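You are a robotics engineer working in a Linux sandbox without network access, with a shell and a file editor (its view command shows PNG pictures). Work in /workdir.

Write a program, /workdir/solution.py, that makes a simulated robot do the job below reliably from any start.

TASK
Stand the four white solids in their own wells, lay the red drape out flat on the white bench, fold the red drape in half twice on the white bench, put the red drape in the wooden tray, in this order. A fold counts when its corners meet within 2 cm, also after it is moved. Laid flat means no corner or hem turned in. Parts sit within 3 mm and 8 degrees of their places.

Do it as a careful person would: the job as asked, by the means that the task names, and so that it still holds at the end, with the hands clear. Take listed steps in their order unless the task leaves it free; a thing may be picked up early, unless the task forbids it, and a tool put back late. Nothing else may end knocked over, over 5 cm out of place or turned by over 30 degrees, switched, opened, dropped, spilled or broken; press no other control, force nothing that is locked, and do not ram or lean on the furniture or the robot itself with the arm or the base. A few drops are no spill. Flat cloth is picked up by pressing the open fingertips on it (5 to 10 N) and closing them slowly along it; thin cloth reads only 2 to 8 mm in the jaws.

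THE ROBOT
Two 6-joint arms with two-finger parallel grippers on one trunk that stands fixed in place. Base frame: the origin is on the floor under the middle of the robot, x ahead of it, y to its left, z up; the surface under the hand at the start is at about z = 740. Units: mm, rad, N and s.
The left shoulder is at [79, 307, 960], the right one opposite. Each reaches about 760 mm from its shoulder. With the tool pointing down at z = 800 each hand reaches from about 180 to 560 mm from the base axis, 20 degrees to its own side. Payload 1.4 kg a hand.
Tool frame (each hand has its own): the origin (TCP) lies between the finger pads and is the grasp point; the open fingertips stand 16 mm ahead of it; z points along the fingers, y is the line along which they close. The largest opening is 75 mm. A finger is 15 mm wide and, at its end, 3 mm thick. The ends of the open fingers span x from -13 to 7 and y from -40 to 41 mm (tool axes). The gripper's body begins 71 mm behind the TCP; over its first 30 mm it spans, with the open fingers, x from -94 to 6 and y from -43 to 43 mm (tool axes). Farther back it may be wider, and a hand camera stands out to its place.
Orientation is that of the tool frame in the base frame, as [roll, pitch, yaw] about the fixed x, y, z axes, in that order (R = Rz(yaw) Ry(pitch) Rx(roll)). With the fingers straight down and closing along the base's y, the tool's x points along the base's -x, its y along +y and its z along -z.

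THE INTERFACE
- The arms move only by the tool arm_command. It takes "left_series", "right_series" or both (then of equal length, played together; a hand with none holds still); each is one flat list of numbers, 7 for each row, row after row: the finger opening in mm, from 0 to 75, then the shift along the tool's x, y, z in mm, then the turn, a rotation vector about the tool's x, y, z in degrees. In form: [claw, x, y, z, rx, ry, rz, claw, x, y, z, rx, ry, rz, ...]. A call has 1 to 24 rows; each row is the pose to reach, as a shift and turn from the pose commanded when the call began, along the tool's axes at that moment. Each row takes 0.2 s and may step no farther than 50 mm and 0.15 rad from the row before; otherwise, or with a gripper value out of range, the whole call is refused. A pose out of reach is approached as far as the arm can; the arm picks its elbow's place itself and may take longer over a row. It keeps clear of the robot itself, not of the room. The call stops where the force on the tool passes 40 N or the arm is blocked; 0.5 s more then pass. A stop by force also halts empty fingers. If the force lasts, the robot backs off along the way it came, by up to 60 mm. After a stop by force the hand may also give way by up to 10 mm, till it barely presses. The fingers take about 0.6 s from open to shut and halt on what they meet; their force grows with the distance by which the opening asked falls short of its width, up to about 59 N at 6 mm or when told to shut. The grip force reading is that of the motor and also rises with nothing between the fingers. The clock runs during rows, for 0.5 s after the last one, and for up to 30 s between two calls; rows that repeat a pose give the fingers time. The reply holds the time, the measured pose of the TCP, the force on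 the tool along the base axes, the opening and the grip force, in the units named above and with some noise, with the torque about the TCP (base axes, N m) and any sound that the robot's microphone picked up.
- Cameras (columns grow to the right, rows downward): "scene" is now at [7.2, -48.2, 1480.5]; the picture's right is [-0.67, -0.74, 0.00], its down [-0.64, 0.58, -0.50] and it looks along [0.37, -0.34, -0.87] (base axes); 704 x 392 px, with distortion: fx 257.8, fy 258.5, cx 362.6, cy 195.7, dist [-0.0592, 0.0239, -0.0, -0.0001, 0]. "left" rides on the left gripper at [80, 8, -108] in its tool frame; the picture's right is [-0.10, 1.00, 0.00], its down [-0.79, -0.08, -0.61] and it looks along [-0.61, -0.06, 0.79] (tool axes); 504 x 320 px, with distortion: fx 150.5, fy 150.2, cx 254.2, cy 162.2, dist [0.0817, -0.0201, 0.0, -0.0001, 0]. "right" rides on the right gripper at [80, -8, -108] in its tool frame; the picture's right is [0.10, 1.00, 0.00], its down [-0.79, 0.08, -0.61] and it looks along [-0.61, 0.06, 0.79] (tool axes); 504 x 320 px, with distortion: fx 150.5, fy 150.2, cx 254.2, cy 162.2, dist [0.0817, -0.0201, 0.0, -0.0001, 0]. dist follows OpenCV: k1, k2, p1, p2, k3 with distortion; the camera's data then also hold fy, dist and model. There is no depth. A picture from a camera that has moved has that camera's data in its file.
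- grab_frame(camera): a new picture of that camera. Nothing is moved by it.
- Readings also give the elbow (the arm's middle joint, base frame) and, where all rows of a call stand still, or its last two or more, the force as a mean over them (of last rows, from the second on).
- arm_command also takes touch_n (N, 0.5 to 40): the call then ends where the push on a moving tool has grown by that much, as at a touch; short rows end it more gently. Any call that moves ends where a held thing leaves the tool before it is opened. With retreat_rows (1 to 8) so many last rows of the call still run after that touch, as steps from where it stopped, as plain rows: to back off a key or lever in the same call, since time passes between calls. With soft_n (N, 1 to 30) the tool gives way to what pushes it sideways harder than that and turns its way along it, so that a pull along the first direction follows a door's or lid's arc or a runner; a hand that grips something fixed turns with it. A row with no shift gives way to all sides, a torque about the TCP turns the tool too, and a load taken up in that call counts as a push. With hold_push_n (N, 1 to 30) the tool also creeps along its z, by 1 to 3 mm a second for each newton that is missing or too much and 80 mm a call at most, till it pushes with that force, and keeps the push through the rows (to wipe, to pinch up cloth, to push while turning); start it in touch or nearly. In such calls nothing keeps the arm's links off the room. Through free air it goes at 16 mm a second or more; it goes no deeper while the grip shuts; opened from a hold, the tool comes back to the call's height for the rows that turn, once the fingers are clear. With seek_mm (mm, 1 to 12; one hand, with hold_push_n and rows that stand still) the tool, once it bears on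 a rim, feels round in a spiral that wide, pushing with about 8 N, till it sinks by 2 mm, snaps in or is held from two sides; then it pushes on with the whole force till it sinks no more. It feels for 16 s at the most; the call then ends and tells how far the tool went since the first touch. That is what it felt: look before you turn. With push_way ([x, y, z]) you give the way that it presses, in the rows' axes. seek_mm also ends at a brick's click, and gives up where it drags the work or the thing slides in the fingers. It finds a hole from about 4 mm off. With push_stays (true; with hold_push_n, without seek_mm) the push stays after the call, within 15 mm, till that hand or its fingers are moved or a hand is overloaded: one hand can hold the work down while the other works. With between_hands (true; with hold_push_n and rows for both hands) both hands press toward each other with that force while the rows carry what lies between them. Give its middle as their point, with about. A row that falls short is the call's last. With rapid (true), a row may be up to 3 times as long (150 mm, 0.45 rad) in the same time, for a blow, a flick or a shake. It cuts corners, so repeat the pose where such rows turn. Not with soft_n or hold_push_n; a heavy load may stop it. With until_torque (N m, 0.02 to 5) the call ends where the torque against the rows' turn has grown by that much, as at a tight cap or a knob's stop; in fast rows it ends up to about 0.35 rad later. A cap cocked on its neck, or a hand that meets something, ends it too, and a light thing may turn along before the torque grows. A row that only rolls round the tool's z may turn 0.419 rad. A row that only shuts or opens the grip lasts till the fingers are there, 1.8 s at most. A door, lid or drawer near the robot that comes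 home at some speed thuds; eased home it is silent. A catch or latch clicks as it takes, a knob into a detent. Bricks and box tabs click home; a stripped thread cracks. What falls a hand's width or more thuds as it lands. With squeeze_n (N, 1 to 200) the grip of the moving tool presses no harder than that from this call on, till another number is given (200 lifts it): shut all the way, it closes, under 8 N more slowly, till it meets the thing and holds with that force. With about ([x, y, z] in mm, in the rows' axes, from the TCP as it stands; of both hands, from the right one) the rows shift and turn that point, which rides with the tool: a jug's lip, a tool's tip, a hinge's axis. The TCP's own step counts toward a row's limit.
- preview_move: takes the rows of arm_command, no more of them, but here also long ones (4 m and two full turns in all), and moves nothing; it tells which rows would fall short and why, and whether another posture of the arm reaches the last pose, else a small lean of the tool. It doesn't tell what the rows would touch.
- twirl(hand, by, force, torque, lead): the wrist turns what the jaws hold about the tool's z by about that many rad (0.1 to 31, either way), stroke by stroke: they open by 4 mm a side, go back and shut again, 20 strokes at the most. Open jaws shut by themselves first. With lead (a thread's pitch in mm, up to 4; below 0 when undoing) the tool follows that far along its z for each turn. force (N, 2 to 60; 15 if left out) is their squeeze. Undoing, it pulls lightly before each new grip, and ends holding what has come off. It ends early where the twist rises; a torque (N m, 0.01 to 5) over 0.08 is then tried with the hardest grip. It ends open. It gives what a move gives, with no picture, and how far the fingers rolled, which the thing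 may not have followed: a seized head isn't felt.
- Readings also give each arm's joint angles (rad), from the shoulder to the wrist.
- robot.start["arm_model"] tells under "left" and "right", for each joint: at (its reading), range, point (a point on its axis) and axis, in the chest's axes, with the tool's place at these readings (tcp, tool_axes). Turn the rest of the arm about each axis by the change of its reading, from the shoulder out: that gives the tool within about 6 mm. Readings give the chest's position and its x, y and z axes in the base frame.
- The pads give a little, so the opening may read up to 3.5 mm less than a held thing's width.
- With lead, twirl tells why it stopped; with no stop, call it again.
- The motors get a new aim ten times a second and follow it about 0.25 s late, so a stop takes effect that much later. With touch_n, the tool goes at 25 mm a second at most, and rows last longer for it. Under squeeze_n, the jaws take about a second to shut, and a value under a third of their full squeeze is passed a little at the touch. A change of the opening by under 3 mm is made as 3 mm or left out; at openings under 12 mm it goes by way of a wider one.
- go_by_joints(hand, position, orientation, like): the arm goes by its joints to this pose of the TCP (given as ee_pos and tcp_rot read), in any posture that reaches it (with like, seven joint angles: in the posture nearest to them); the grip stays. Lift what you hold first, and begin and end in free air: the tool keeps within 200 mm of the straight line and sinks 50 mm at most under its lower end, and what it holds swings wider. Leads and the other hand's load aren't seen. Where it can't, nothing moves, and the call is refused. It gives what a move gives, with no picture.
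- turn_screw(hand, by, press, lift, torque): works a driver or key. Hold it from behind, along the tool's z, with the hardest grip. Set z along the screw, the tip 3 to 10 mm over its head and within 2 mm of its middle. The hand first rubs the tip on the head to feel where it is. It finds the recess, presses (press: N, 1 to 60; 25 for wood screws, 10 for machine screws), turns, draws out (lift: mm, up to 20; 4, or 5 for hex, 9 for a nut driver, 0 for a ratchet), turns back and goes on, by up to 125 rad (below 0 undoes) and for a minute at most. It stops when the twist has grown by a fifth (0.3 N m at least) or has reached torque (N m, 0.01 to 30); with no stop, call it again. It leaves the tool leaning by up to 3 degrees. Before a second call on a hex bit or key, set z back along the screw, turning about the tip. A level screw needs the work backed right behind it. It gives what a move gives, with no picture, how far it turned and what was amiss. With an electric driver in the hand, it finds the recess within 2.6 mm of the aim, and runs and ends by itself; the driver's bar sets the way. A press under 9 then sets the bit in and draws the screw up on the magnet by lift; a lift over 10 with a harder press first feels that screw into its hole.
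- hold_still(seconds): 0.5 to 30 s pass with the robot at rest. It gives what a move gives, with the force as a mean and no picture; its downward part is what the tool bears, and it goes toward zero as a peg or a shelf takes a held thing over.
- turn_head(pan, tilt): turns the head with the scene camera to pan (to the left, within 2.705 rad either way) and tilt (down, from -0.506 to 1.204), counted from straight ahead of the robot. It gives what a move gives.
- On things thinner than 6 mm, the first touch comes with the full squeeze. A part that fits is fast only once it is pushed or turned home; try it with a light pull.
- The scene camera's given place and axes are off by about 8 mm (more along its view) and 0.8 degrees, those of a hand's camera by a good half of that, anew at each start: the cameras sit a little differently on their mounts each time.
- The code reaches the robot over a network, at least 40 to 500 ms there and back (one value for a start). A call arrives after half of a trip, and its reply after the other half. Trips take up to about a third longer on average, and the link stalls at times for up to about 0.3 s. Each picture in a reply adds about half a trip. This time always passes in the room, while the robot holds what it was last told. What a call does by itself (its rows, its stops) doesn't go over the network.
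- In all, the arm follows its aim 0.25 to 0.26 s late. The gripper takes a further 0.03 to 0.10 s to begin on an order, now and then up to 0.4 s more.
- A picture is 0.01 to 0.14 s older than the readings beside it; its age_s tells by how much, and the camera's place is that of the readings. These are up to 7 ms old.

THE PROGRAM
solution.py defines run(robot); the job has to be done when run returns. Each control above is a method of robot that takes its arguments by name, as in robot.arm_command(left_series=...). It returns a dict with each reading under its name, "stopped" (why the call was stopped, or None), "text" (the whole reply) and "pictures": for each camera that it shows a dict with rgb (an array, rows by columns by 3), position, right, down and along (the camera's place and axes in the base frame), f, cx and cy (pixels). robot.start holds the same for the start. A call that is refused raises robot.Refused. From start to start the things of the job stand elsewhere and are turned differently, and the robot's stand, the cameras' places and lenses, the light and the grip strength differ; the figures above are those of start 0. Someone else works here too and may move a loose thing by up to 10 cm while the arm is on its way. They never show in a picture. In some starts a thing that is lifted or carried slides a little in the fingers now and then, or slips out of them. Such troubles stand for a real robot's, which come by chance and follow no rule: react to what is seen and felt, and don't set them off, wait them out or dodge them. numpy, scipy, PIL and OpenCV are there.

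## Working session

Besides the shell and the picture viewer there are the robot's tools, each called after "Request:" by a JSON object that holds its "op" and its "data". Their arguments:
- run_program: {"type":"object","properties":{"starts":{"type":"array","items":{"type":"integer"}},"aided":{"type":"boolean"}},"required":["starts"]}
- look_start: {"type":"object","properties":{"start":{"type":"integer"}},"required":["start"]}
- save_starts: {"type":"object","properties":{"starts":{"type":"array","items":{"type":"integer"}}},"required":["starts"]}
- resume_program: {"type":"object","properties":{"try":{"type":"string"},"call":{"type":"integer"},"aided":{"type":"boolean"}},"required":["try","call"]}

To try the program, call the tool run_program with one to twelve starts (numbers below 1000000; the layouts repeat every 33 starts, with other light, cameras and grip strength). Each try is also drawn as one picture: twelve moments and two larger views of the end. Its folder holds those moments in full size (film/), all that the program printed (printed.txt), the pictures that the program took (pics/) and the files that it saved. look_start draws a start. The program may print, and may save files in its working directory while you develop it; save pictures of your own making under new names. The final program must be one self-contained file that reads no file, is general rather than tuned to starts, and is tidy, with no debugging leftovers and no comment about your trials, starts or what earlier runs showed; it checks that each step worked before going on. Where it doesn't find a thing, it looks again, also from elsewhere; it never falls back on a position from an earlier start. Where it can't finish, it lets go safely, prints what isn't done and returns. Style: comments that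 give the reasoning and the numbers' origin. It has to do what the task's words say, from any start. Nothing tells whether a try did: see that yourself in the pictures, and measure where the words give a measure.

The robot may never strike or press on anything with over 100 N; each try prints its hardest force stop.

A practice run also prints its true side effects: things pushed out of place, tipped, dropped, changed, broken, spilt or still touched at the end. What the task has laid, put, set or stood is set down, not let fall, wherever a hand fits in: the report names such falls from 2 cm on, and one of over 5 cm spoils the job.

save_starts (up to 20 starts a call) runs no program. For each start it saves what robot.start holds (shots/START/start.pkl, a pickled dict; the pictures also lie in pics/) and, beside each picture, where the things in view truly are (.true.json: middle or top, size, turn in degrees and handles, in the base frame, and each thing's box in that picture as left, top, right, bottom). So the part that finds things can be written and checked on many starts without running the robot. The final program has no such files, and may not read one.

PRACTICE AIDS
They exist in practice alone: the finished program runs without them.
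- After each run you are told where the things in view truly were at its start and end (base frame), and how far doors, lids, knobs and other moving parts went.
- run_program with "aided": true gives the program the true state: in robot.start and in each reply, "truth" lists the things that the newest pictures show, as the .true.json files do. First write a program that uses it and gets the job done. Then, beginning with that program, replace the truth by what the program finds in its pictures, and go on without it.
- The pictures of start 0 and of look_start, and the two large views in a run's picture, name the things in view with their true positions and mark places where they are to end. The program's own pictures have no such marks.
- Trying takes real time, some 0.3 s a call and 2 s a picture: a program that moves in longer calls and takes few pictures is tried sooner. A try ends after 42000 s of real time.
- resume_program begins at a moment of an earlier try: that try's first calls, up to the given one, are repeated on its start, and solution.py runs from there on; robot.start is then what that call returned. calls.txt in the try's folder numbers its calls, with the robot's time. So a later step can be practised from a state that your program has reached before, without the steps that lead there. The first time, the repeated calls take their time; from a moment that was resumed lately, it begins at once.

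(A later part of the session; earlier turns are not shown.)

```bash
cd /workdir && cat src/75_hands.py src/80_spread.py
```

```text
# -------------------------------------------------------- handling the drape

FINGERTIP = np.array([0.0, 0.0, TIP])
TIP_HALF = 7.0  # half the length of a fingertip's end
PRESS = 7.0  # N
EMPTY = 0.6  # shut fingers read 0 mm, with one layer between them 1.4 mm or more


class Pinch:
    """Where the two fingertips come down: the inner one on the cloth, where it stays, and the
    outer one on the bench beside it, from where it shoves the edge against the other."""

    span = 58.0
    tipped = 0.033  # rad; the outer finger stands 2 mm lower, so that no edge gets under it
    drift = 0.5     # the share of the span by which the hand moves as it shuts

    def __init__(self, inner, way, merit=0.0):
        self.inner, self.way, self.merit = at_height(inner, BENCH_Z), way, merit
        self.p, self.outer = self.inner - self.span / 2 * way, self.inner - self.span * way
        self.yaw = heading(way) + np.pi / 2


class Pleat(Pinch):
    """A pinch with both fingertips on the cloth.

    The cloth keeps the crease of a pinch, so that an edge stays turned in after it.
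    A pleat, though, can be drawn flat again by the fingers that made it.
    """

    span, tipped = 72.0, 0.0
    margin = 16.0  # from the hems to the outer fingertip, which may land 8 mm off
    depth = span + margin


class Dab(Pinch):
    """Shut fingertips that only press on the cloth."""

    span, tipped = 0.0, 0.0


def hem_pleats(left, right):
    """Pleats at both ends of a hem, as seen from outside the cloth."""
    along = unit(right - left)
    inward = np.cross(UP, along)
    return [Pleat(end + Pleat.margin * way + Pleat.depth * inward, inward) for end, way in ((left, along), (right, -along))]


def tip_pinches(point, hems, across, bite=20.0):
    """Ways to pinch a tip of the cloth; it hangs best from fingers that close across the lifted edge."""
    middle = unit(hems[0] + hems[1])
    # From here on the cloth is wide enough for a fingertip that is a few millimetres off.
    base = point + min(14 / norm(np.cross(middle, hems[0])), 30) * middle
    ways = [rz(skew) @ middle for skew in np.radians(np.arange(-45, 46, 15))]
    return [Pinch(base + bite * way, way, 0.2 * way @ across) for way in ways]


class Grip:
    """A way for an arm to stand on a pinch."""

    def __init__(self, arm, pinch, yaw, lean):
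        self.arm, self.pinch, self.yaw, self.lean = arm, pinch, yaw, lean
        self.R = turn_matrix(pinch.tipped * np.cross(pinch.way, UP)) @ tool_turn(yaw, lean)
        self.facing = np.sign(self.R[:, 1] @ pinch.way)  # which of the fingers is the inner one
        self.merit = pinch.merit - 0.3 * lean ** 2
        self.q = arm.joints(*self.pose())

    def pose(self, height=0.0, shut=False):
        """The tool's pose with the lowest corners of its fingertips so high over the bench."""
        lowest = FINGERTIP - [TIP_HALF * np.clip(8 * self.R[2, 0], -1, 1), 0, 0]
        middle = self.pinch.p + shut * self.pinch.drift * self.pinch.span * self.pinch.way - self.R @ FINGERTIP
        return at_height(middle, BENCH_Z + height - self.R[2] @ lowest), self.R


def resampled(points, count):
    """So many points at even steps along a broken line, its first point left out."""
    return spread_over(points, count, np.cumsum(np.append(0, norm(np.diff(points, axis=0)) + 1e-6)))


def give_way(wishes, tilts, obstacles=()):
    """Tilt hands about their fingertips ({arm: (place, turn)}) no more than reach, obstacles and each other demand.

    The search begins at tilts, a rotation vector for each hand. Gives the new
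    tilts, the joint angles by hand, and by how much the worst margin falls short.
    """
    def poses(x):
        turns = [turn_matrix(tilt) @ R for tilt, (_, R) in zip(x.reshape(-1, 3), wishes.values())]
        return {arm: (tip - R @ FINGERTIP, R) for R, (arm, (tip, _)) in zip(turns, wishes.items())}

    def joints(x):
        return {arm.hand: arm.joints(*pose) for arm, pose in poses(x).items()}

    def lacks(x):
        margins = [arm.leeways(*pose) - 0.1 for arm, pose in poses(x).items()]
        for p, R in poses(x).values():
            balls = OPEN_HAND[BEHIND_FINGERS]
            margins += [[(thing.gap(p + balls[:, :3] @ R.T) - balls[:, 3] - 12).min() / 100] for thing in obstacles]
        if len(wishes) == 2:
            margins.append([(arms_gap(**joints(x)) - ARMS_APART) / 150])
        return np.maximum(-np.concatenate(margins), 0)

    def residuals(x):
        # A twist about the vertical wrinkles the cloth more than a tilt does.
        return np.concatenate([x * np.tile([1, 1, 1.5], len(wishes)), 0.7 * (x - tilts), 15 * lacks(x)])

    if tilts.any() or lacks(tilts).any():
        tilts = least_squares(lambda x: residuals(x - 1), tilts + 1, diff_step=2e-3, ftol=1e-2, xtol=1e-3,
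                              x_scale=0.1, max_nfev=25).x.round(3) - 1
    return tilts, joints(tilts), lacks(tilts).max()


def fingertips(pose):
    return pose[0] + pose[1] @ FINGERTIP


class Hands:
    """Pinching, carrying and releasing cloth."""

    def __init__(self, cell):
        self.cell = cell
        self.held = {}     # the grip of each arm that holds cloth
        self.bearing = {}  # the turn that is wished for its hand
        self.tilt = {}     # and how that has given way
        self.landed = {}   # where its inner finger truly came down

    def obstacles(self):
        """What the hands must keep clear of; of the tray, only its walls."""
        tray = self.cell.tray
        walls = [TRAY_WALL.at(tray.place(136 * level(side)), tray.R @ rz(side)) for side in np.arange(4) * np.pi / 2]
        return walls + [thing for thing in self.cell.obstacles(but=SHEET) if thing is not tray]

    def grips(self, arm, pinches):
        """The grips of an arm on any of the pinches that are within its reach, the best first."""
        grips, obstacles, balls = [], self.obstacles(), hand_balls(pinches[0].span)
        balls = balls[balls[:, 2] < 0]  # the fingertips are meant to touch the bench
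        pinches = [pinch for pinch in pinches if min(
            thing.gap(np.linspace(pinch.outer, pinch.inner, 4) + 6 * UP).min() for thing in obstacles) > 15]
        for pinch, flip in itertools.product(pinches, (0, np.pi)):
            azimuth = heading(pinch.p - arm.shoulder)
            for lean in LEANS:
                grip = Grip(arm, pinch, azimuth + wrap(pinch.yaw + flip - azimuth), lean)
                ease = self.cell.ease(arm, *grip.pose(), balls, obstacles)
                grip.merit += min(ease, 0.45) - 0.03 * abs(grip.yaw - azimuth)
                grips += [grip] * bool(ease > 0.05)
        return sorted(grips, key=lambda grip: -grip.merit)

    def pair(self, for_left, for_right, suits=bool):
        """The best grips of both hands, on their choices of pinches, that keep the arms apart, or None."""
        lefts = list(filter(suits, self.grips(self.cell.left, for_left)))
        pairs = itertools.product(lefts, lefts and filter(suits, self.grips(self.cell.right, for_right)))
        for pair in sorted(pairs, key=lambda pair: -pair[0].merit - pair[1].merit)[:8000]:
            if (arms_gap(pair[0].q, pair[1].q) > ARMS_APART
                    and arms_gap(*(grip.arm.joints(*grip.pose(LIFT)) for grip in pair)) > ARMS_APART):
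                return pair
        return None

    def hem_pair(self, ends, goals):
        """Grips on the ends of a hem with which it can be set down again at goals, or None."""
        landings = {(arm, grip.facing) for arm, pleat in zip(self.cell.arms, hem_pleats(*goals))
                    for grip in self.grips(arm, [pleat])}
        return self.pair(*zip(hem_pleats(*ends)), lambda grip: (grip.arm, grip.facing) in landings)

    def approach(self, grips, outline):
        """Bring the hands over their pinches, and see that the drape still lies as in outline."""
        cell = self.cell
        cell.travel_all({grip.arm: grip.pose(LIFT) for grip in grips}, claw=grips[0].pinch.span, rest=0)
        cell.play({grip.arm: grip.arm.line(*grip.pose(40), 20) for grip in grips})
        for grip in grips:
            share = outline.agreement(cell.look(grip.arm), grip.pinch.p)
            print("   agreement %.2f" % share, grip.arm.hand, grip.pinch.inner[:2], np.degrees([grip.yaw, grip.lean]).round(), "%.2f" % grip.merit)  # dev
            if share < 0.7:
                raise Moved("the drape no longer lies where it was seen")

    def press(self, grips, force):
        """Set the fingertips down and press them on."""
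        cell, arms = self.cell, [grip.arm for grip in grips]
        cell.play({grip.arm: grip.arm.line(*grip.pose(30), 20, rows=3) for grip in grips}, claw=grips[0].pinch.span)
        cell.settle(arms, tries=2)
        cell.play({grip.arm: grip.arm.line(*grip.pose(8), 6) for grip in grips}, rest=0)
        if any(arm.pose[0][2] > arm.goal[0][2] + 13 for arm in arms):
            raise Moved("a finger has landed on something")
        cell.play({grip.arm: grip.arm.line(*grip.pose(), rows=4) for grip in grips}, push=-force * UP)

    def pinch(self, grips, rows=10):
        """Press the open fingertips down, close them slowly and lift them a little."""
        cell, arms = self.cell, [grip.arm for grip in grips]
        self.press(grips, PRESS)
        for arm in arms: print("   pressed", arm.hand, arm.pose[0] - arm.goal[0], arm.force)  # dev
        for grip in grips:
            self.held[grip.arm], self.bearing[grip.arm], self.tilt[grip.arm] = grip, grip.R, np.zeros(3)
            self.landed[grip.arm] = at_height(fingertips(grip.arm.pose) + grip.pinch.inner - grip.pinch.p, BENCH_Z)
        cell.play({grip.arm: grip.arm.line(*grip.pose(shut=True), rows=rows) for grip in grips},
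                  push=-PRESS * UP, claw=0.0)
        for arm in arms: print("   shut", arm.hand, arm.pose[0] - arm.goal[0], arm.force)  # dev
        cell.play({grip.arm: grip.arm.line(*grip.pose(15, shut=True), 7) for grip in grips})
        print("   widths", [arm.width for arm in arms], "call", SPY[0].calls)  # dev

    def take(self, grips, outline):
        self.approach(grips, outline)
        self.pinch(grips)
        if any(grip.arm.width < EMPTY for grip in grips):
            raise Moved("the fingers got no cloth")

    def carry(self, ways, turn=np.eye(3), step=25.0, **options):
        """Take the fingertips along broken lines ({arm: points}) while the hands turn by a matrix.

        Cloth doesn't mind a twist, so the hands give way as far as the arms need it.
        """
        lines, vector = [[fingertips(arm.goal), *points] for arm, points in ways.items()], turn_vector(turn)
        count = int(max(150 * norm(vector), *(norm(np.diff(line, axis=0)).sum() for line in lines)) / step) + 1
        tilts, rows = np.concatenate([self.tilt[arm] for arm in ways]), []
        worst = 0  # dev
        for t, *places in zip(np.arange(1, count + 1) / count, *(resampled(line, count) for line in lines)):
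            near = [thing for thing in self.cell.obstacles(but=SHEET) if thing.gap(np.array(places)).min() < 180]
            tilts, joints, lack = give_way(
                {arm: (p, turn_matrix(t * vector) @ self.bearing[arm]) for arm, p in zip(ways, places)}, tilts, near)
            worst = max(worst, lack)  # dev
            if lack > 0.2:
                print("   lack %.2f" % lack, places, np.degrees(tilts).round())  # dev
                raise Failed("the hands cannot carry the drape that way")
            rows.append(joints)
        if worst > 0.02 or abs(tilts).max() > 0.5: print("   lack %.2f" % worst, np.degrees(tilts).round())  # dev
        for arm, tilt in zip(ways, tilts.reshape(-1, 3)):
            self.tilt[arm], self.bearing[arm] = tilt, turn @ self.bearing[arm]
        self.cell.play({arm: [row[arm.hand] for row in rows] for arm in ways}, **options)
        if any(arm.claw == 0 and arm.width < EMPTY for arm in self.held):
            raise Failed("the drape has slipped from the fingers")

    def slide(self, quad, goal):
        """Press on both ends of the folded drape and turn it on the bench, till its left end lies along goal's x."""
        cell, reach, yaw = self.cell, 125.0, heading(quad.middles[0] - quad.middles[2])
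        grips = self.pair(*([Dab(quad.p + side * reach * level(yaw), level(way)) for way in np.arange(4) * np.pi / 4]
                            for side in (1, -1)))
        if not grips:
            raise Failed("the hands cannot both reach the folded drape")
        self.approach(grips, quad.outline)
        self.press(grips, 2)
        for grip in grips:
            self.bearing[grip.arm], self.tilt[grip.arm] = grip.R, np.zeros(3)
        # The hands part a little, lest they push up a ridge.
        self.carry({arm: [at_height(quad.p + t * (goal.p - quad.p), BENCH_Z + 2)
                          + side * (reach + 4 * t) * level(yaw + t * (goal.yaw - yaw)) for t in np.linspace(0, 1, 9)[1:]]
                    for arm, side in zip(cell.arms, (1, -1))}, rz(goal.yaw - yaw), step=12, push=-2 * UP)
        print("   slid", *[(arm.pose[0] - arm.goal[0], arm.force) for arm in cell.arms])  # dev
        self.carry({arm: [fingertips(arm.goal) + LIFT * UP] for arm in cell.arms}, step=15)

    def abreast(self, frame, span, *stations):
        """Ways for both hands, span apart, through stations (x, z) of a frame."""
        return {arm: [frame.place(np.array([x, side * span / 2, z])) for x, z in stations]
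                for arm, side in zip(self.cell.arms, (1, -1))}

    def set_down(self, ends, *stations):
        """Lay the ends of a pleated hem at these places, coming through stations (so far short, so high).

        The fingertips are pressed down and opened, which draws the pleats out.
        """
        cell, pleats = self.cell, []
        for arm, pleat in zip(cell.arms, hem_pleats(*ends)):
            taken = self.held[arm].pinch
            off = rz(pleat.yaw - taken.yaw) @ (self.landed[arm] - taken.inner)
            # The ridge that is left of a pleat takes up 5 mm.
            pleats.append([Pleat(pleat.inner + off - 5 * pleat.way, pleat.way)])
        grips = self.pair(*pleats, lambda grip: grip.facing == self.held[grip.arm].facing)
        if not grips:
            raise Failed("the hem cannot be set down there")
        self.carry({grip.arm: [grip.pinch.inner + short * grip.pinch.way + z * UP for short, z in stations]
                    for grip in grips}, step=20, rest=0)
        cell.play({grip.arm: grip.arm.line(*grip.pose(12, shut=True), 12, rows=2) for grip in grips})
        cell.settle(cell.arms)
        cell.play({grip.arm: grip.arm.line(*grip.pose(shut=True), rows=4) for grip in grips}, push=-5 * UP)
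        print("   set", *[g.arm.pose[0] - g.arm.goal[0] for g in grips], np.degrees([g.lean for g in grips]))  # dev
        cell.play({grip.arm: grip.arm.line(*grip.pose(), rows=10) for grip in grips}, push=-5 * UP, claw=Pleat.span)
        print("   opened", *[g.arm.pose[0] - g.arm.goal[0] for g in grips])  # dev
        cell.play({grip.arm: grip.arm.line(*grip.pose(LIFT), 15) for grip in grips}, rest=0)
        self.held = {}

    def release(self, toward, opening=50.0, comb=()):
        """Open toward one side only, so that the finger that bears on the cloth doesn't drag it, and rise.

        The pinched hem stands up between the fingers and would topple back. To comb it flat,
        the fingertips first pass points that are given from where they are, with heights over the bench.
        """
        paths, ways, middle = {}, {}, np.mean([arm.goal[0] for arm in self.held], 0)
        for arm in self.held:
            p, R = arm.goal
            out = opening / 2 * R[:, 1] * np.sign(R[:, 1] @ (toward + 0.5 * unit(p - middle)))
            shift = out + 2 * max(0.0, -out[2]) * UP
            paths[arm] = arm.line(p + shift, rows=5)
            foot = at_height(fingertips((p + shift, R)), BENCH_Z + abs(out[2]) + TIP_HALF * abs(R[2, 0]))
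            ways[arm] = [fingertips((p + shift, R))] + [foot + point for point in comb]
        self.cell.play(paths, claw=opening)
        self.carry({arm: way + [way[-1] + LIFT * UP] for arm, way in ways.items()}, step=10)
        self.held = {}

    def give_up(self, site):
        """After a mishap: lower what is still held onto the site, and get the hands clear."""
        cell = self.cell
        self.held = {arm: grip for arm, grip in self.held.items() if arm.claw == 0 and arm.width > EMPTY}
        idle = [arm for arm in cell.arms if arm not in self.held]
        try:
            if idle:
                cell.let_go(idle, Pinch.span)
                cell.park(idle)
            if self.held:
                tips = {arm: fingertips(arm.goal) for arm in self.held}
                middle = np.mean(list(tips.values()), 0)
                # Cloth that hangs is drawn out over the site; cloth that lies is left there.
                way = [at_height(middle, BENCH_Z + 20)]
                if middle[2] > CLEAR_Z:
                    way = site.place(np.array([[-60, 0, middle[2] - BENCH_Z], [130, 0, 20]]))
                self.carry({arm: tip - middle + np.array(way) for arm, tip in tips.items()}, step=20)
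                self.release(site.R[:, 0])
        except Failed as trouble:
            print(f"Letting go where the hands are: {trouble}.")
            cell.back_off(cell.arms)
            cell.let_go(cell.arms, Pinch.span)
            self.held = {}

    def stretch(self, most):
        """Draw the hands apart till the cloth between them is taut; gives their distance."""
        left, right = arms = self.cell.arms
        while True:
            ends = [fingertips(arm.goal) for arm in arms]
            asked, span = norm(ends[0] - ends[1]), norm(fingertips(left.pose) - fingertips(right.pose))
            if asked - span > 14 or asked > most:
                print("   stretch %.0f %.0f" % (asked, span))  # dev
                return span
            out = 12 * unit(ends[0] - ends[1])
            self.carry({left: [ends[0] + out], right: [ends[1] - out]})
# ------------------------------------------------------- spreading the drape

LAYS = 4
HANG = DRAPE - 28         # how much of the drape hangs from a pinched edge
PLEATED_HANG = DRAPE - 80  # and from a pleated hem


def near_hem(sheet):
    """The left and the right end of the side of a prism that faces the robot."""
    return sheet.place(sheet.corners[1:3])


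def is_flat(quad):
    """The cloth is springy, so whatever is turned in takes 20 mm or more from the outline."""
    return (quad.outline.area > 0.945 * DRAPE ** 2 and quad.lengths.min() > DRAPE - 27
            and quad.blunt.max() < 12 and quad.waves.max() < 14)


class Spreading:
    """The second step: from a heap to a flat square.

    Two tips of the outline are lifted, pulled apart and drawn over the bench.
    That brings out more of the true corners each time, till two neighbours are held.
    """

    def __init__(self, hands):
        self.cell, self.hands, self.site = hands.cell, hands, None
        self.last_held = []  # where the hands let go
        self.missed = []     # where they have got no hold since then

    def run(self):
        cell, hands = self.cell, self.hands
        for _ in range(LAYS):
            cell.glance()
            self.site = clear_site(cell, self.site)
            outline = Outline(cell.glance())
            drape("spread"); keep(cell, site=(self.site.p, self.site.R)); show(outline.view, [], "spread", [outline.points])  # dev
            if is_flat(Quad(outline, self.site.yaw)):
                return
            try:
                grips, turn = self.choose(outline)
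                self.missed += [grip.pinch.inner for grip in grips]
                self.take(grips, outline)
                self.lay(turn) if len(grips) == 2 else self.trail(*grips)
                self.missed = []
            except Failed as trouble:
                print(f"Taking the drape anew: {trouble}.")
                hands.give_up(self.site)
        raise Failed("the drape would not lie flat")

    def promise(self, tip):
        """A factor that makes a tip the less worth trying, the more often it has been tried in vain."""
        return 0.3 ** sum(norm(tip.p - p) < 60 for p in self.missed)

    def pairs(self, outline):
        """Pairs of tips, anticlockwise, by how likely they are to be the ends of one hem."""
        pairs = []
        for a, b in itertools.permutations(outline.tips(), 2):
            span, way = norm(b.p - a.p), unit(b.p - a.p)
            edge = outline.run(a.index, (b.index - a.index) % len(outline.points) * OUTLINE_STEP)
            bulge = np.cross(edge - a.p, way)[:, 2]
            straight = 1 / (1 + (bulge.max() / 20) ** 2 + (bulge.min() / 40) ** 2)
            merit = (a.cornerness + 0.2) * (b.cornerness + 0.2) * straight * min(span / DRAPE, 2 - span / DRAPE) ** 2
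            # The same grips would only give the same shape again.
            if self.last_held and cdist([a.p, b.p], self.last_held).min(1).max() < 70:
                merit *= 0.1 + 0.5 * a.cornerness * b.cornerness
            merit *= self.promise(a) * self.promise(b)
            if span > 170 and len(edge) < 0.55 * len(outline.points):
                pairs.append((merit * self.cell.chance.uniform(0.7, 1), a, b))
        return sorted(pairs, key=first, reverse=True)

    def choose(self, outline):
        """Grips for both hands and the turn that lines them up with the site; failing that, one grip."""
        best = 0.0, None
        for merit, a, b in self.pairs(outline)[:12]:
            across = np.cross(UP, unit(b.p - a.p))
            is_hem = abs(norm(b.p - a.p) - DRAPE) < 25 and min(a.cornerness, b.cornerness) > 0.1
            for tips in ((a, b), (b, a)):
                turn = wrap(self.site.yaw + np.pi / 2 - heading(tips[0].p - tips[1].p))
                if merit < best[0] or abs(turn) > 1.9:
                    continue
                grips, share = is_hem and tips[0] is a and self.hands.hem_pair((a.p, b.p), near_hem(self.site)), 1.0
                if not grips:
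                    grips = self.hands.pair(*(tip_pinches(tip.p, tip.hems, across) for tip in tips))
                    # Fingers that close along the lifted edge curl the hems beside it.
                    share = 0.5 * np.prod([0.3 + 0.7 * (g.pinch.way @ across) ** 4 for g in grips]) if grips else 0
                print("  pair %.3f %.2f" % (merit, share), [(t.p[:2].round().tolist(), round(float(t.cornerness), 2), is_corner(t.p)) for t in tips])  # dev
                best = max(best, (merit * share * (1 - 0.15 * turn ** 2), grips, turn), key=first)
        if best[1]:
            return best[1:]
        for tip in sorted(outline.tips(), reverse=True,
                          key=lambda tip: self.promise(tip) * (tip.cornerness + self.cell.chance.uniform(0, 0.5))):
            grips = self.hands.grips(self.cell.nearest_arm(tip.p), tip_pinches(tip.p, tip.hems, np.zeros(3)))
            if grips:
                return grips[:1], 0.0
        raise Failed("no part of the drape is within reach")

    def take(self, grips, outline):
        """Pinch; a hand that gets nothing tries again farther in, as a raised tip looks farther out than it is."""
        hands = self.hands
        hands.approach(grips, outline)
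        hands.pinch(grips)
        for grip in grips:
            if grip.arm.width < EMPTY:
                deeper = type(grip.pinch)(grip.pinch.inner + 15 * grip.pinch.way, grip.pinch.way)
                hands.pinch([Grip(grip.arm, deeper, grip.yaw, grip.lean)])
                if grip.arm.width < EMPTY:
                    raise Moved("the fingers got no cloth")

    def lay(self, turn):
        """Lift the drape clear, pull it taut and draw it over the bench.

        A pleated hem is drawn toward the robot, so that it lands with the same face up. Anything
        else is drawn away, so that the free corners come to lie near, where they are easy to pleat.
        """
        cell, hands, site = self.cell, self.hands, self.site
        pleated = isinstance(hands.held[cell.left].pinch, Pleat)
        hang, span = PLEATED_HANG if pleated else HANG, norm(fingertips(cell.left.pose) - fingertips(cell.right.pose))
        hands.carry({arm: [fingertips(arm.goal) + 120 * UP] for arm in cell.arms}, rest=0)
        hands.carry(hands.abreast(site, span, (40 if pleated else -40, hang + 45)), rz(turn), step=35)
        span = hands.stretch(560)
        hands.carry(hands.abreast(site, span, (200 if pleated else -190, hang + 22)), rest=6)
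        if pleated:
            hands.set_down(near_hem(site), (hang - 47, hang - 20), (10, 45))
        else:
            hands.carry(hands.abreast(site, min(span, DRAPE), (-130, hang - 20), (135, 40), (150, 25)), step=28)
            hands.release(site.R[:, 0])
        self.last_held = [at_height(fingertips(arm.goal), BENCH_Z) for arm in cell.arms]

    def trail(self, grip):
        """With one hand, string the drape out across the site, where both hands get at it."""
        side, self.last_held = -SIDE[grip.arm.hand], []
        way = self.site.place(np.array([[0, -60 * side, HANG], [0, 170 * side, 20]]))
        self.hands.carry({grip.arm: [fingertips(grip.arm.goal) + 200 * UP, *way]}, step=20)
        self.hands.release(side * self.site.R[:, 1])
```

```bash
cd /workdir && cat src/70_see_drape.py src/65_room.py src/x_dev.py src/x_job.py src/x_full.py; cat tools/b.sh; cat /tmp/variants
```

```text
# ---------------------------------------------------------- seeing the drape

CLOTH_Z = BENCH_Z + 1.5
OUTLINE_STEP = 2.0
ZOOM = 3  # outlines are traced in a picture enlarged so many times


def cloth_mask(view):
    """The drape in the enlarged picture, cut where its colour is half blended with the ground's."""
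    # This mix of the colours is near zero for white, grey, wood and blue alike.
    redness = view.colour @ np.float32([1, -2, 1])
    core = cv2.morphologyEx(np.uint8(view.red & (redness > 0.05)), cv2.MORPH_OPEN, disc(1))
    share = redness / np.maximum(cv2.dilate(cv2.blur(redness, (3, 3)), disc(2)), 0.05)
    share = np.maximum(share * cv2.dilate(core, disc(2)), cv2.erode(core, disc(1)))
    return np.uint8(cv2.resize(share, None, fx=ZOOM, fy=ZOOM, interpolation=cv2.INTER_LINEAR) > 0.5)


def fit_line(points):
    """A point on the best line, its direction from the first point on, and the scatter about it."""
    middle = points.mean(0)
    _, spread, axes = np.linalg.svd(points - middle, full_matrices=False)
    return middle, axes[0] * np.sign(axes[0] @ (points[-1] - points[0])), spread[1] / len(points) ** 0.5


def crossing(one, other):
    """Where two fitted lines meet."""
    return one[0] + one[1] * np.linalg.lstsq(np.array([one[1], -other[1]]).T, other[0] - one[0], rcond=None)[0][0]


class Tip:
    """A place where an outline juts out, with the two edges that lead away from it."""

    def __init__(self, outline, index):
        self.index = index
        runs = [outline.run(index, way * DRAPE) for way in (1, -1)]
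        # The picture's blur rounds off the first few millimetres.
        lines = [fit_line(run[3:22]) for run in runs]
        _, self.hems, scatters = zip(*lines)
        self.angle = np.arccos(np.clip(np.dot(*self.hems), -1, 1))
        self.bluntness = norm(crossing(*lines) - runs[0][0])
        self.p = crossing(*lines) if self.bluntness < 7 else runs[0][0]
        self.scatter = max(scatters)
        self.lengths = [self.smooth_length(run) for run in runs]
        inside = self.p + np.mgrid[8:41:4, 8:41:4].reshape(2, -1).T @ np.array(self.hems)
        self.roughness = np.log(sample(outline.view.grey, outline.view.project(inside)) + 0.02).std()
        doubts = [(self.angle - np.pi / 2) / 0.2, self.bluntness / 10, self.scatter / 1.0, self.roughness / 0.1,
                  60 / sum(self.lengths)]
        self.cornerness = 1 / (1 + np.square(doubts).sum() ** 2)

    @staticmethod
    def smooth_length(run):
        """How far an edge goes on without a kink."""
        ways = unit(run[10:] - run[3:-7])
        kinks = np.append((ways[7:] * ways[:-7]).sum(1) < np.cos(0.4), True)
        return (kinks.argmax() + 12) * OUTLINE_STEP


class Outline:
    """The drape's outline in a view, as points on the bench, anticlockwise."""

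    def __init__(self, view):
        self.view = view
        contours = cv2.findContours(cloth_mask(view), cv2.RETR_EXTERNAL, cv2.CHAIN_APPROX_NONE)[0]
        contour = max(contours, key=cv2.contourArea, default=())
        if len(contour) < 60 * ZOOM:
            raise Failed("the drape is not to be seen")
        points = view.on_plane((contour[:, 0] + 0.5) / ZOOM - 0.5, CLOTH_Z)
        points = np.clip(np.mean([np.roll(points, k, 0) for k in range(-2, 3)], 0), -1200, 1200)
        area = cv2.contourArea(np.float32(points[:, :2]), oriented=True)
        points, self.area = points[::1 if area > 0 else -1], abs(area)
        way = np.cumsum(norm(points - np.roll(points, 1, 0)))
        stops = np.arange(0, way[-1], OUTLINE_STEP)
        self.points = np.array([np.interp(stops, way, k, period=way[-1]) for k in points.T]).T

    def run(self, index, length):
        """The points from index on for so many mm, clockwise if that is below zero."""
        steps = np.sign(length) * np.arange(abs(length) / OUTLINE_STEP)
        return self.points[(index + steps.astype(int)) % len(self.points)]

    def tips(self):
        ahead, behind = (unit(np.roll(self.points, k, 0) - self.points) for k in (-9, 9))
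        turn = np.arctan2(np.cross(ahead, behind)[:, 2], -(ahead * behind).sum(1))
        sharpest = turn >= np.max([np.roll(turn, k) for k in range(-9, 10)], 0)
        seen = sample(cv2.erode(self.view.open, disc(2)), self.view.project(self.points)) > 0
        return [Tip(self, i) for i in np.flatnonzero(sharpest & seen & (turn > 0.45))]

    def bare(self, frame):
        """The points that have the bench beside them, not a hand, and the outward normals there, in a frame."""
        out = np.cross(unit(np.roll(self.points, -4, 0) - np.roll(self.points, 4, 0)), UP)
        bare = sample(self.view.bench, self.view.project(self.points + 10 * out)) > 0
        return (self.points[bare] - frame.p) @ frame.R, out[bare] @ frame.R

    def agreement(self, view, place):
        """How well another view agrees on the cloth round a place: its overlap over the union."""
        spots = at_height(place, CLOTH_Z) + np.mgrid[-90:91:6, -90:91:6, 0:1].reshape(3, -1).T
        (was_red, was_bare), (is_red, is_bare) = (sample(np.dstack([v.red & v.open, v.bench]), v.project(spots)).T
                                                  for v in (self.view, view))
        overlap = (was_red & is_red).sum() + 1
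        return overlap / (overlap + (was_red & is_bare | was_bare & is_red).sum())

    def find_end(self, guess, width, sides=(1, -1)):
        """The frame in the middle of a straight end of the drape, x pointing away from the cloth.

        Hands may hide the corners, so it is fitted to the end's edge and to the side edges next to it.
        """
        frame = guess
        for reach in (75, 25, 10):
            (x, y, _), (ahead, aside, _) = (table.T for table in self.bare(frame))
            on_end = (ahead > 0.85) & (abs(x) < reach) & (abs(y) < width / 2 + reach)
            if on_end.sum() < width / 4 / OUTLINE_STEP:
                raise Failed("the end of the drape does not lie where it should")
            slope, shift = siegelslopes(x[on_end], y[on_end])
            near = abs(x - shift - slope * y + 50) < 40
            offsets = [(y + slope * (x - shift - slope * y) - side * width / 2)[near & (side * aside > 0.85)]
                       for side in sides]
            offsets = [np.median(o[abs(o) < reach]) for o in offsets if (abs(o) < reach).sum() > 5]
            if not offsets:
                raise Failed("the sides of the drape are hidden")
            middle = np.mean(offsets)
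            frame = frame.at(frame.place(np.array([shift + slope * middle, middle, 0])), frame.R @ rz(-np.arctan(slope)))
        return frame


class Quad:
    """Four corners fitted to an outline, anticlockwise from the far left one as seen along yaw."""

    def __init__(self, outline, yaw):
        self.outline = outline
        box = cv2.boxPoints(cv2.minAreaRect(np.float32(outline.points[:, :2])))
        ways = sorted(box - box.mean(0), key=lambda way: (heading(way) - yaw) % (2 * np.pi))
        # Each corner is the point that lies farthest out between the box's two sides there.
        ends = [(outline.points[:, :2] @ (unit(way - ways[i - 1]) + unit(way - ways[i - 3]))).argmax()
                for i, way in enumerate(ways)]
        runs = [outline.run(a, max(30, (b - a) % len(outline.points)) * OUTLINE_STEP)
                for a, b in zip(ends, np.roll(ends, -1))]
        self.corners = np.array([crossing(fit_line(runs[i - 1][-60:-8]), fit_line(runs[i][8:60])) for i in range(4)])
        sides = np.roll(self.corners, -1, 0) - self.corners
        self.p, self.lengths, self.out = self.corners.mean(0), norm(sides), np.cross(unit(sides), UP)
        self.middles = self.corners + sides / 2
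        self.blunt = cdist(self.corners, outline.points).min(1)
        self.waves = np.array([abs((run[8:-8] - corner) @ out).max()
                               for run, corner, out in zip(runs, self.corners, self.out)])
        print("   quad", self.p[:2], "len", self.lengths, "blunt", self.blunt, "waves", self.waves, "area %.3f" % (outline.area / DRAPE ** 2))  # dev
# ---------------------------------------------------------------- making room

DRAPE = 395.0  # the side of the square drape
SHEET = Prism("drape", 4, DRAPE, 0.1)
LAY_REACH = 740.0    # from a shoulder to a corner over which the hand can still hold the drape up
NEAREST_X = 208.0    # nearer than this, the robot's beam keeps an upright hand from the hem
ROOM = 30.0          # wanted round the flat drape, which lands within 20 mm of its aim
FINGER_ROOM = 45.0   # wanted beside an edge that is to be pinched


def pinched(margin, ample):
    """A cost that is zero for an ample margin, 1 for none and infinite for less."""
    return np.inf if margin < 0 else max(0.0, 1 - margin / ample) ** 2


def site_cost(cell, site):
    """How bad a place is for the flat drape; its x axis is the way in which the drape is drawn out."""
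    corners = site.place(site.corners[:4])
    reaches = norm((corners - np.repeat([cell.left.shoulder, cell.right.shoulder], 2, 0))[:, :2])
    cost = 2 * pinched(LAY_REACH - reaches.max(), 110) + pinched(corners[:, 0].min() - NEAREST_X, 25)
    if cost == np.inf:
        return cost
    beside_holder = room_round(site, [cell.holder]) - ROOM / 2
    # The tray is easy to shift; the filled holder is left alone if at all possible.
    return (cost + pinched(cell.edge_gap(corners).min() - 8, ROOM) + pinched(cell.wall_gap(corners, 0) - 40, ROOM)
            + pinched(room_round(site, [cell.board]) - 8, ROOM) + 1.5 * site.yaw ** 2
            + min(pinched(beside_holder, 40), 1.5 + abs(beside_holder) / 25)
            + max(0.0, FINGER_ROOM - room_round(site, [cell.tray])) / 300)


def free_places(cell, thing, within):
    """The poses on the bench to which the holder or the tray can slide straight, the nearest first."""
    steps = np.arange(-15, 16) * within / 15
    turns = (0.0, wrap(cell.bench.yaw - thing.yaw, np.pi / 2))[:1 + (thing is cell.tray)]
    others = cell.neighbours(thing)
    least = min(8.0, room_round(thing, others) - 1)
    for x, y, turn in sorted(itertools.product(steps, steps, turns), key=lambda m: np.hypot(*m[:2]) + 150 * abs(m[2])):
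        way = [thing.at(thing.p + [t * x, t * y, 0], rz(t * turn) @ thing.R) for t in (1, 0.75, 0.5, 0.25)]
        corners = way[0].place(thing.corners)
        if (cell.edge_gap(corners).min() > -thing.across / 9 and cell.wall_gap(corners, 0) > 20
                and all(room_round(pose, others) > least for pose in way)):
            yield way[0]


def nearest_place(cell, thing, within, suits):
    """The nearest free place that suits and to which a hand can bring the thing, or None."""
    if suits(thing):
        return thing
    tried = []
    for goal in free_places(cell, thing, within):
        if all(norm(goal.p - p) > within / 8 for p in tried) and suits(goal):
            if cell.shift_plan(thing, goal)[0] > 0:
                return goal
            tried.append(goal.p)
            if len(tried) == 6:
                break
    return None


def plan_site(cell):
    """Where to lay the drape out, and where the holder and the tray must stand for that."""
    sites = [SHEET.at([x, y, BENCH_Z], rz(np.radians(yaw)))
             for x, y, yaw in itertools.product(range(390, 521, 10), range(-450, 451, 10), range(-30, 31, 5))]
    tried = []
    for cost, site in sorted(((site_cost(cell, site), site) for site in sites), key=first):
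        if cost == np.inf:
            break
        if all(norm(site.p - p) > 15 for p in tried):
            tried.append(site.p)
            goals = {thing: nearest_place(cell, thing, within, lambda goal: room_round(goal, [site]) > least(goal))
                     for thing, within, least in ((cell.holder, 180, lambda goal: ROOM / (1 + (goal is cell.holder))),
                                                  (cell.tray, 260, lambda goal: FINGER_ROOM))}
            if all(goals.values()):
                print("site", site.p[:2], round(np.degrees(site.yaw)), "%.2f" % cost, len(tried), [(goal.p - thing.p)[:2] for thing, goal in goals.items()])  # dev
                return site, goals
    raise Failed("there is no room to lay the drape out")


def clear_site(cell, site):
    """The site if it is still free, else a new one, with the holder and the tray shifted off it."""
    if site and room_round(site, [cell.holder, cell.tray]) > 5:
        return site
    site, goals = plan_site(cell)
    for thing, goal in goals.items():
        cell.shift(thing, goal)
    return site
import os, pickle, time, traceback
np.set_printoptions(precision=1, suppress=True, linewidth=170)
T0, LIMIT = time.time(), 3300
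_log = open("log.txt", "w")
_texts = open("texts.txt", "w")
def print(*a):
    _log.write(" ".join(map(str, a)).replace(".0,", ",").replace(".0]", "]") + "\n"); _log.flush()
TRUTH, SPY = {}, []
START = int(os.getcwd().split("start")[-1].split("_")[0]) if "start" in os.getcwd() else -1
def show(view, things, tag, points=(), scale=2):
    im = cv2.resize(np.clip(view.colour[..., ::-1] * 215, 0, 255).astype(np.uint8), None, fx=scale, fy=scale, interpolation=cv2.INTER_CUBIC)
    sets = [t.place(t.edges(view.p)[0]) for t in things if t] + [np.reshape(p, (-1, 3)) for p in points]
    for P, col in zip(sets, itertools.cycle([(0, 255, 0), (255, 0, 0), (0, 255, 255), (255, 0, 255), (255, 255, 0)])):
        for u in view.project(P):
            if abs(u).max() < 5000: cv2.circle(im, tuple(int(round(16 * ((x + .5) * scale - .5))) for x in u), 16 if len(P) > 8 else 40, col, -1, cv2.LINE_AA, 4)
    name = "dbg_%03d_%s" % (SPY[0].calls, tag); cv2.imwrite(name + ".jpg", im)
    v = copy.copy(view); v.evidence = {}; v.colour = v.colour.astype(np.float16); v.grey = None
    pickle.dump(dict(view={k: x for k, x in v.__dict__.items() if k != "camera"}, things=[(t.name, t.p, t.R) for t in things if t], points=points, truth=dict(TRUTH)), open(name + ".pkl", "wb"))
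def miss(solid):
    t = next((t for n, t in TRUTH.items() if n.endswith(solid.name) and "centre" in t), None)
    return t and "vs truth %s tilt %.0f/%d" % (solid.p - t["centre"], np.degrees(np.arccos(min(1, solid.R[2, 2]))), t["tilt"])
class Spy:
    """Counts calls and keeps the truth."""
    def __init__(self, robot):
        self._r = robot; self.start = robot.start; self.Refused = robot.Refused; self.calls = 0; self.truth = TRUTH; SPY.append(self); self._see(robot.start)
    def _see(self, r):
        self.truth.update({t["name"]: t for t in r.get("truth") or []})
    def __getattr__(self, name):
        f = getattr(self._r, name)
        def call(**kw):
            if time.time() - T0 > LIMIT: raise TimeoutError("dev limit")
            self.calls += 1; r = f(**kw); self._see(r)
            _texts.write("%d %s %r\n" % (self.calls, name, {k: v for k, v in r.items() if k in ("text", "stopped")})); _texts.flush()
            return r
        return call
def run(robot):
    try: main(Spy(robot))
    except Exception: print(traceback.format_exc())
    print("real %.0f" % (time.time() - T0))
def drape(tag=""):
    d = TRUTH.get("red drape")
    if d: print("DRAPE", tag, d["own_corners"], "open", d["lies_open"], "top", d["top_z"], "call", SPY[0].calls, "real %.0f" % (time.time() - T0))
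def keep(cell, **more):
    g = cell.first_glance, cell.robot, cell.reply; cell.first_glance = cell.robot = cell.reply = None
    def plain(o):
        if isinstance(o, (Arm, Camera, Prism)): return {k: v for k, v in o.__dict__.items() if k != "arm"}
    pickle.dump(dict(arms=[plain(a) for a in cell.arms], cams=[plain(c) for c in cell.cameras.values()], things={k: plain(getattr(cell, k)) for k in ("holder", "tray", "board", "bench")},
                     solids={k: (s.p, s.R) for k, s in cell.solids.items()}, seated=cell.seated, homes={k: (s.p, s.R) for k, s in cell.homes.items()}, more=more), open("keep_%03d.pkl" % SPY[0].calls, "wb"))
    cell.first_glance, cell.robot, cell.reply = g
def restore(robot, run, call):
    d = pickle.load(open("/workdir/runs/%s/keep_%03d.pkl" % (run, call), "rb")); robot.calls = call
    robot.start = dict(pickle.load(open("/workdir/shots/0/start.pkl", "rb")), **{k: v for k, v in robot.start.items() if k != "pictures"})
    c = Cell(robot)
    for o, s in zip(c.arms + list(c.cameras.values()), d["arms"] + d["cams"]): o.__dict__.update(s)
    for k, s in d["things"].items(): o = copy.copy(HOLDER); o.__dict__.update(s); setattr(c, k, o)
    shapes = {s.name: s for s in SOLIDS + [HOLDER, TRAY]}
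    c.solids = {k: shapes[k].at(*v) for k, v in d["solids"].items()}; c.homes = {k: shapes[k].at(*v) for k, v in d["homes"].items()}; c.seated = d["seated"]
    return c, d["more"]
def own(): return np.array(TRUTH["red drape"]["own_corners"], float) * [1, 1, 0] + BENCH_Z * UP
def variant():
    v = open("/tmp/variants").read().split("\n"); open("/tmp/variants", "w").write("\n".join(v[1:])); print("VARIANT", v[0]); return eval("dict(%s)" % v[0])
def tips(cell): print("     tips", *[fingertips(a.pose) for a in cell.arms if a.claw == 0], [a.width for a in cell.arms if a.claw == 0])
def is_corner(p): return "red drape" in TRUTH and "".join(str(i) for i, d in enumerate(norm(own() - p)) if d < 25)
def gaps(n, R):
    """Where the corners lie from the lowest one, in axes R (x toward the free hems)."""
    if "red drape" not in TRUTH: return
    o = np.array(TRUTH["red drape"]["own_corners"], float) @ R
    if n == 1:
        o = o[np.argsort(-o[:, 1])]; pairs = [p[np.argsort(p[:, 2])] for p in (o[:2], o[2:])]
        print("GAPS1", *[(p[1] - p[0]).round() for p in pairs], "worst %.0f" % max(norm(p[1] - p[0]) for p in pairs))
    else:
        o = o[np.argsort(o[:, 2])]; print("GAPS%d" % n, *(o[1:] - o[0]).round(), "worst %.0f xy %.0f" % (cdist(o, o).max(), cdist(o[:, :2], o[:, :2]).max()))
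def inframe(cell, f):
    if "red drape" in TRUTH: print("   FRAME corners", *((np.array(TRUTH["red drape"]["own_corners"]) - f.p) @ f.R).round(), "tips", *[((fingertips(a.pose) - f.p) @ f.R).round() for a in cell.arms if a.claw == 0])


def main(robot):
    v = variant(); globals().update(v.get("g", {}))
    c, more = restore(robot, v["run"], v["call"])
    job = Job.__new__(Job); job.cell = c; job.hands = Hands(c); job.spreading = Spreading(job.hands); job.spreading.site = SHEET.at(*more["site"])
    if "site" in v: job.spreading.site.p[:2] = v["site"]
    f = Folding(job.hands, job.spreading.site)
    if "s" in v["do"]: job.spreading.run()
    if "1" in v["do"]: job.persist(f.first)
    if "2" in v["do"]: spine = job.persist(f.second)
    if "t" in v["do"]: job.persist(Stowing(job.hands, spine).run)


def main(robot):
    job = Job(robot)
    try: job.run()
    finally: print("DONE", job.done, "calls", robot.calls)
#!/bin/bash
# b.sh [extra files]: concatenates src/NN_*.py and the extras into solution.py
cd /workdir; python3 - "$@" <<'P'
import sys,glob
fs=sorted(glob.glob('src/[0-9]*.py'))+['src/'+a for a in sys.argv[1:]]
s='\n\n\n'.join(open(f).read().strip('\n') for f in fs)+'\n'
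if len(sys.argv)==1: s=''.join(l for l in s.splitlines(True) if not l.rstrip().endswith('# dev'))
compile(s,'solution.py','exec');open('solution.py','w').write(s);print(len(s.splitlines()),'lines')
P
date
```

```bash
cd /workdir
for r in 074 075 076; do for d in runs/${r}_*; do echo == $d; grep -v "refind\|lack 0.0" $d/log.txt | cut -c1-230 | head -48; done; done
```

```text
== runs/074_start102
VARIANT run="073_start102",call=337,d=-1,x=420,tilt=45
   quad [421.5 101.2] len [393.3 388.8 387.5 375.8] blunt [7.  3.9 2.  3.8] waves [3.4 2.7 9.9 6.6] area 0.962
   FRAME corners [-188.  193.    1.] [191. 192.   4.] [ 192. -188.    1.] [-194. -199.    1.] tips
   agreement 1.00 left [456.2 276.6] [-90.   0.] 0.41
   agreement 1.00 right [458.9 -73.7] [90.  0.] 0.42
   pressed left [-4.5  0.5  0.6] [-1.4  0.5 12.5]
   pressed right [-1.1 -3.   0.2] [-0.3  0.3 12.7]
   shut left [-11.    0.3   0.6] [-5.7 -2.1 10.8]
   shut right [-6.9 -3.7  0.2] [-9.  -2.9  9.9]
   widths [11.2, 2] call 350
   FRAME corners [-139.  183.    1.] [187. 191.   5.] [ 187. -189.    1.] [-122. -211.    1.] tips [ 37. 175.  17.] [  39. -178.   15.]
   stretch 378 363
   FRAME corners [108. 179.  13.] [116. 189.  28.] [ 113. -195.   32.] [  99. -190.   32.] tips [105. 181. 193.] [ 112. -182.  197.]
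   FRAME corners [ 81. 182.   2.] [ 76. 190.   6.] [  74. -198.    1.] [  66. -209.    1.] tips [-91. 179.  17.] [ -91. -179.   12.]
   quad [401.8  94.7] len [195.  398.5 191.8 396.6] blunt [ 6.   3.1  7.7 11. ] waves [3.8 9.4 2.  3.3] area 0.478
   FRAME corners [ 82. 182.   2.] [ 77. 190.   5.] [  74. -195.    1.] [  65. -207.    1.] tips
DRAPE  [[502, 282, 742], [497, 290, 745], [494, -95, 741], [485, -107, 741]] open 0.49 top 757.0 call 366 real 227
GAPS1 [-5.  8.  3.] [ -9. -12.   0.] worst 15
real 227
== runs/075_start102
VARIANT run="073_start102",call=337,d=1,x=365,tilt=15
   quad [421.4 101.3] len [392.7 388.5 387.9 375.6] blunt [6.4 3.9 1.3 4.4] waves [ 3.2  3.2 10.1  5.9] area 0.961
   FRAME corners [-188.  193.    1.] [191. 192.   4.] [ 192. -188.    1.] [-194. -199.    1.] tips
   agreement 1.00 left [455.9 276.6] [-90.   0.] 0.41
   agreement 1.00 right [458.9 -73.4] [90.  0.] 0.42
   pressed left [-6.3  0.9  0.5] [-0.6  0.4 13. ]
   pressed right [-1.2 -2.5  0.4] [-1.2  1.1 11.9]
   shut left [-14.2   0.4   0.3] [-7.2 -1.   9.9]
   shut right [-6.9 -3.4  0.3] [-8.5 -2.7  9.8]
   widths [2.4, 2] call 350
   FRAME corners [-138.  184.    1.] [189. 192.   5.] [ 189. -187.    1.] [-122. -209.    1.] tips [ 35. 175.  16.] [  38. -179.   15.]
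   stretch 378 363
   FRAME corners [-110.  181.   18.] [-101.  195.   33.] [ -96. -190.   38.] [-128. -196.   39.] tips [-111.  184.  197.] [-102. -179.  198.]
   FRAME corners [-86. 181.   1.] [-68. 191.   1.] [ -62. -198.    1.] [ -72. -211.    1.] tips [ 84. 178.  19.] [  87. -182.   17.]
   quad [392.7  81.6] len [204.9 403.3 176.  395.7] blunt [ 1.8 10.2  2.1  2. ] waves [ 3.1  4.   0.9 14.6] area 0.506
   FRAME corners [-87. 163.   1.] [-71. 174.   1.] [ -34. -214.    1.] [ -40. -229.    1.] tips
DRAPE  [[278, 263, 741], [294, 274, 741], [331, -114, 741], [325, -129, 741]] open 0.5 top 765.0 call 366 real 115
GAPS1 [ -6. -15.   0.] [-16. -11.   0.] worst 19
real 115
== runs/076_start102
VARIANT run="073_start102",call=337,do="12t"
   quad [421.4 101.3] len [392.7 388.5 387.9 375.6] blunt [6.4 3.9 1.3 4.4] waves [ 3.2  3.2 10.1  5.9] area 0.961
   FRAME corners [-188.  193.    1.] [191. 192.   4.] [ 192. -188.    1.] [-194. -199.    1.] tips
   agreement 1.00 left [458.9 276.6] [-90.   0.] 0.41
   agreement 1.00 right [461.9 -73.4] [90.  0.] 0.42
   pressed left [-4.2  0.8  0.4] [-3.1  0.4 12.9]
   pressed right [-1.  -3.2  0.7] [-0.4 -0.1 12.7]
   shut left [-1.7  1.3  0.3] [-2.2 -0.3 14.2]
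   shut right [ 0.5 -4.9  0.4] [ 0.7  1.3 11.3]
   widths [2, 2] call 349
   FRAME corners [-163.  190.    1.] [164. 192.   6.] [ 157. -193.    1.] [-158. -204.    1.] tips [  6. 176.  18.] [   4. -180.   16.]
   stretch 398 364
   FRAME corners [117. 179.  14.] [133. 177.  32.] [ 125. -188.   37.] [ 122. -200.   31.] tips [113. 179. 193.] [ 116. -185.  196.]
   quad [416.2  68.3] len [191.9 398.2 186.4 397.5] blunt [7.5 2.4 1.8 1.2] waves [3.3 8.7 1.5 2.7] area 0.489
DRAPE folded [[519, 255, 743], [503, 263, 745], [501, -114, 742], [502, -135, 741]] open 0.5 top 755.0 call 362 real 149
   FRAME corners [ 99. 185.   3.] [ 83. 193.   5.] [  81. -184.    2.] [  82. -205.    1.] tips
GAPS1 [-16.   8.   2.] [-1. 21.  1.] worst 21
   quad [416.2  68.2] len [192.  398.5 186.1 397.7] blunt [7.4 2.7 2.1 1.3] waves [3.2 8.7 1.1 2.6] area 0.490
   turned [420.  108.2] 15 0.0
   agreement 1.00 left [421.9 193. ] [-0.  0.] 0.44
   agreement 1.00 right [410.5 -56.7] [45.  0.] 0.44
   slid (array([-1.9,  2.1, -0.4]), array([1.3, 0.9, 0.9])) (array([ 3. , -5.1,  0.8]), array([-4. , -7.2,  5. ]))
   quad [421.3 108.1] len [401.7 193.1 404.  197.1] blunt [ 0.2  4.8  1.2 11.1] waves [2.2 2.  2.4 4.7] area 0.499
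DRAPE turned [[637, 72, 743], [639, 90, 745], [279, -37, 742], [260, -46, 741]] open 0.51 top 755.0 call 378 real 206
GAPS1 [-17.   7.   2.] [-4. 21.  1.] worst 21
   FRAME corners [ 193. -103.    3.] [201. -87.   5.] [-181.  -92.    2.] [-202.  -95.    1.] tips [-316.  501.  224.] [-627. -415.  225.]
   agreement 1.00 left [432.3 197.8] [-71.   5.] 0.42
   agreement 1.00 right [484.3  43.2] [109.  25.] 0.36
   pressed left [-4.2 -0.5  0.7] [-0.6 -0.4 11.3]
   pressed right [ 1.2 -2.7  1.2] [ 3.   1.7 13.2]
   shut left [-2.  -0.4  0.5] [ 0.5  0.6 12.6]
   shut right [4.4 0.7 1.1] [ 1.1  0.9 13. ]
   widths [2.4, 2.6] call 389
   FRAME corners [ 161. -100.    2.] [173. -80.   6.] [-156.  -81.    2.] [-176.  -82.    1.] tips [ 3. 78. 17.] [  3. -84.  17.]
   stretch 187 173
   FRAME corners [128. -92.  25.] [129. -88.  35.] [104. -81.  29.] [104. -83.  13.] tips [111.  83. 194.] [114. -90. 198.]
   quad [469.9 126.4] len [186.8 194.4 197.4 207.4] blunt [11.1  9.7  4.  13.8] waves [8.9 4.1 2.1 5.2] area 0.250
DRAPE folded [[578, 50, 743], [583, 66, 749], [564, 67, 741], [587, 71, 741]] open 0.26 top 767.0 call 401 real 350
   FRAME corners [ 86. -97.   3.] [ 95. -82.   9.] [ 77. -77.   1.] [100. -79.   1.] tips
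GAPS2 [-23.   2.   0.] [-14. -18.   2.] [-5. -4.  8.] worst 23 xy 23
   quad [469.9 126.3] len [197.8 207.4 188.  193.9] blunt [ 4.3 14.  12.   9.8] waves [2.  5.8 8.7 3.8] area 0.250
DRAPE stow [[578, 50, 743], [583, 66, 749], [564, 67, 741], [587, 71, 741]] open 0.26 top 767.0 call 402 real 351
GAPS3 [-23.   2.   0.] [-14. -18.   2.] [-5. -4.  8.] worst 23 xy 23
   beyond 560
   agreement 0.97 right [487.7  62.4] [15. 25.] 0.38
   pressed right [ 0.4 -2.1  1.9] [ 2.2  1.2 13.4]
   shut right [  7.  -12.7   2.8] [-6.6 -8.5 10.6]
   widths [2.6] call 413
```

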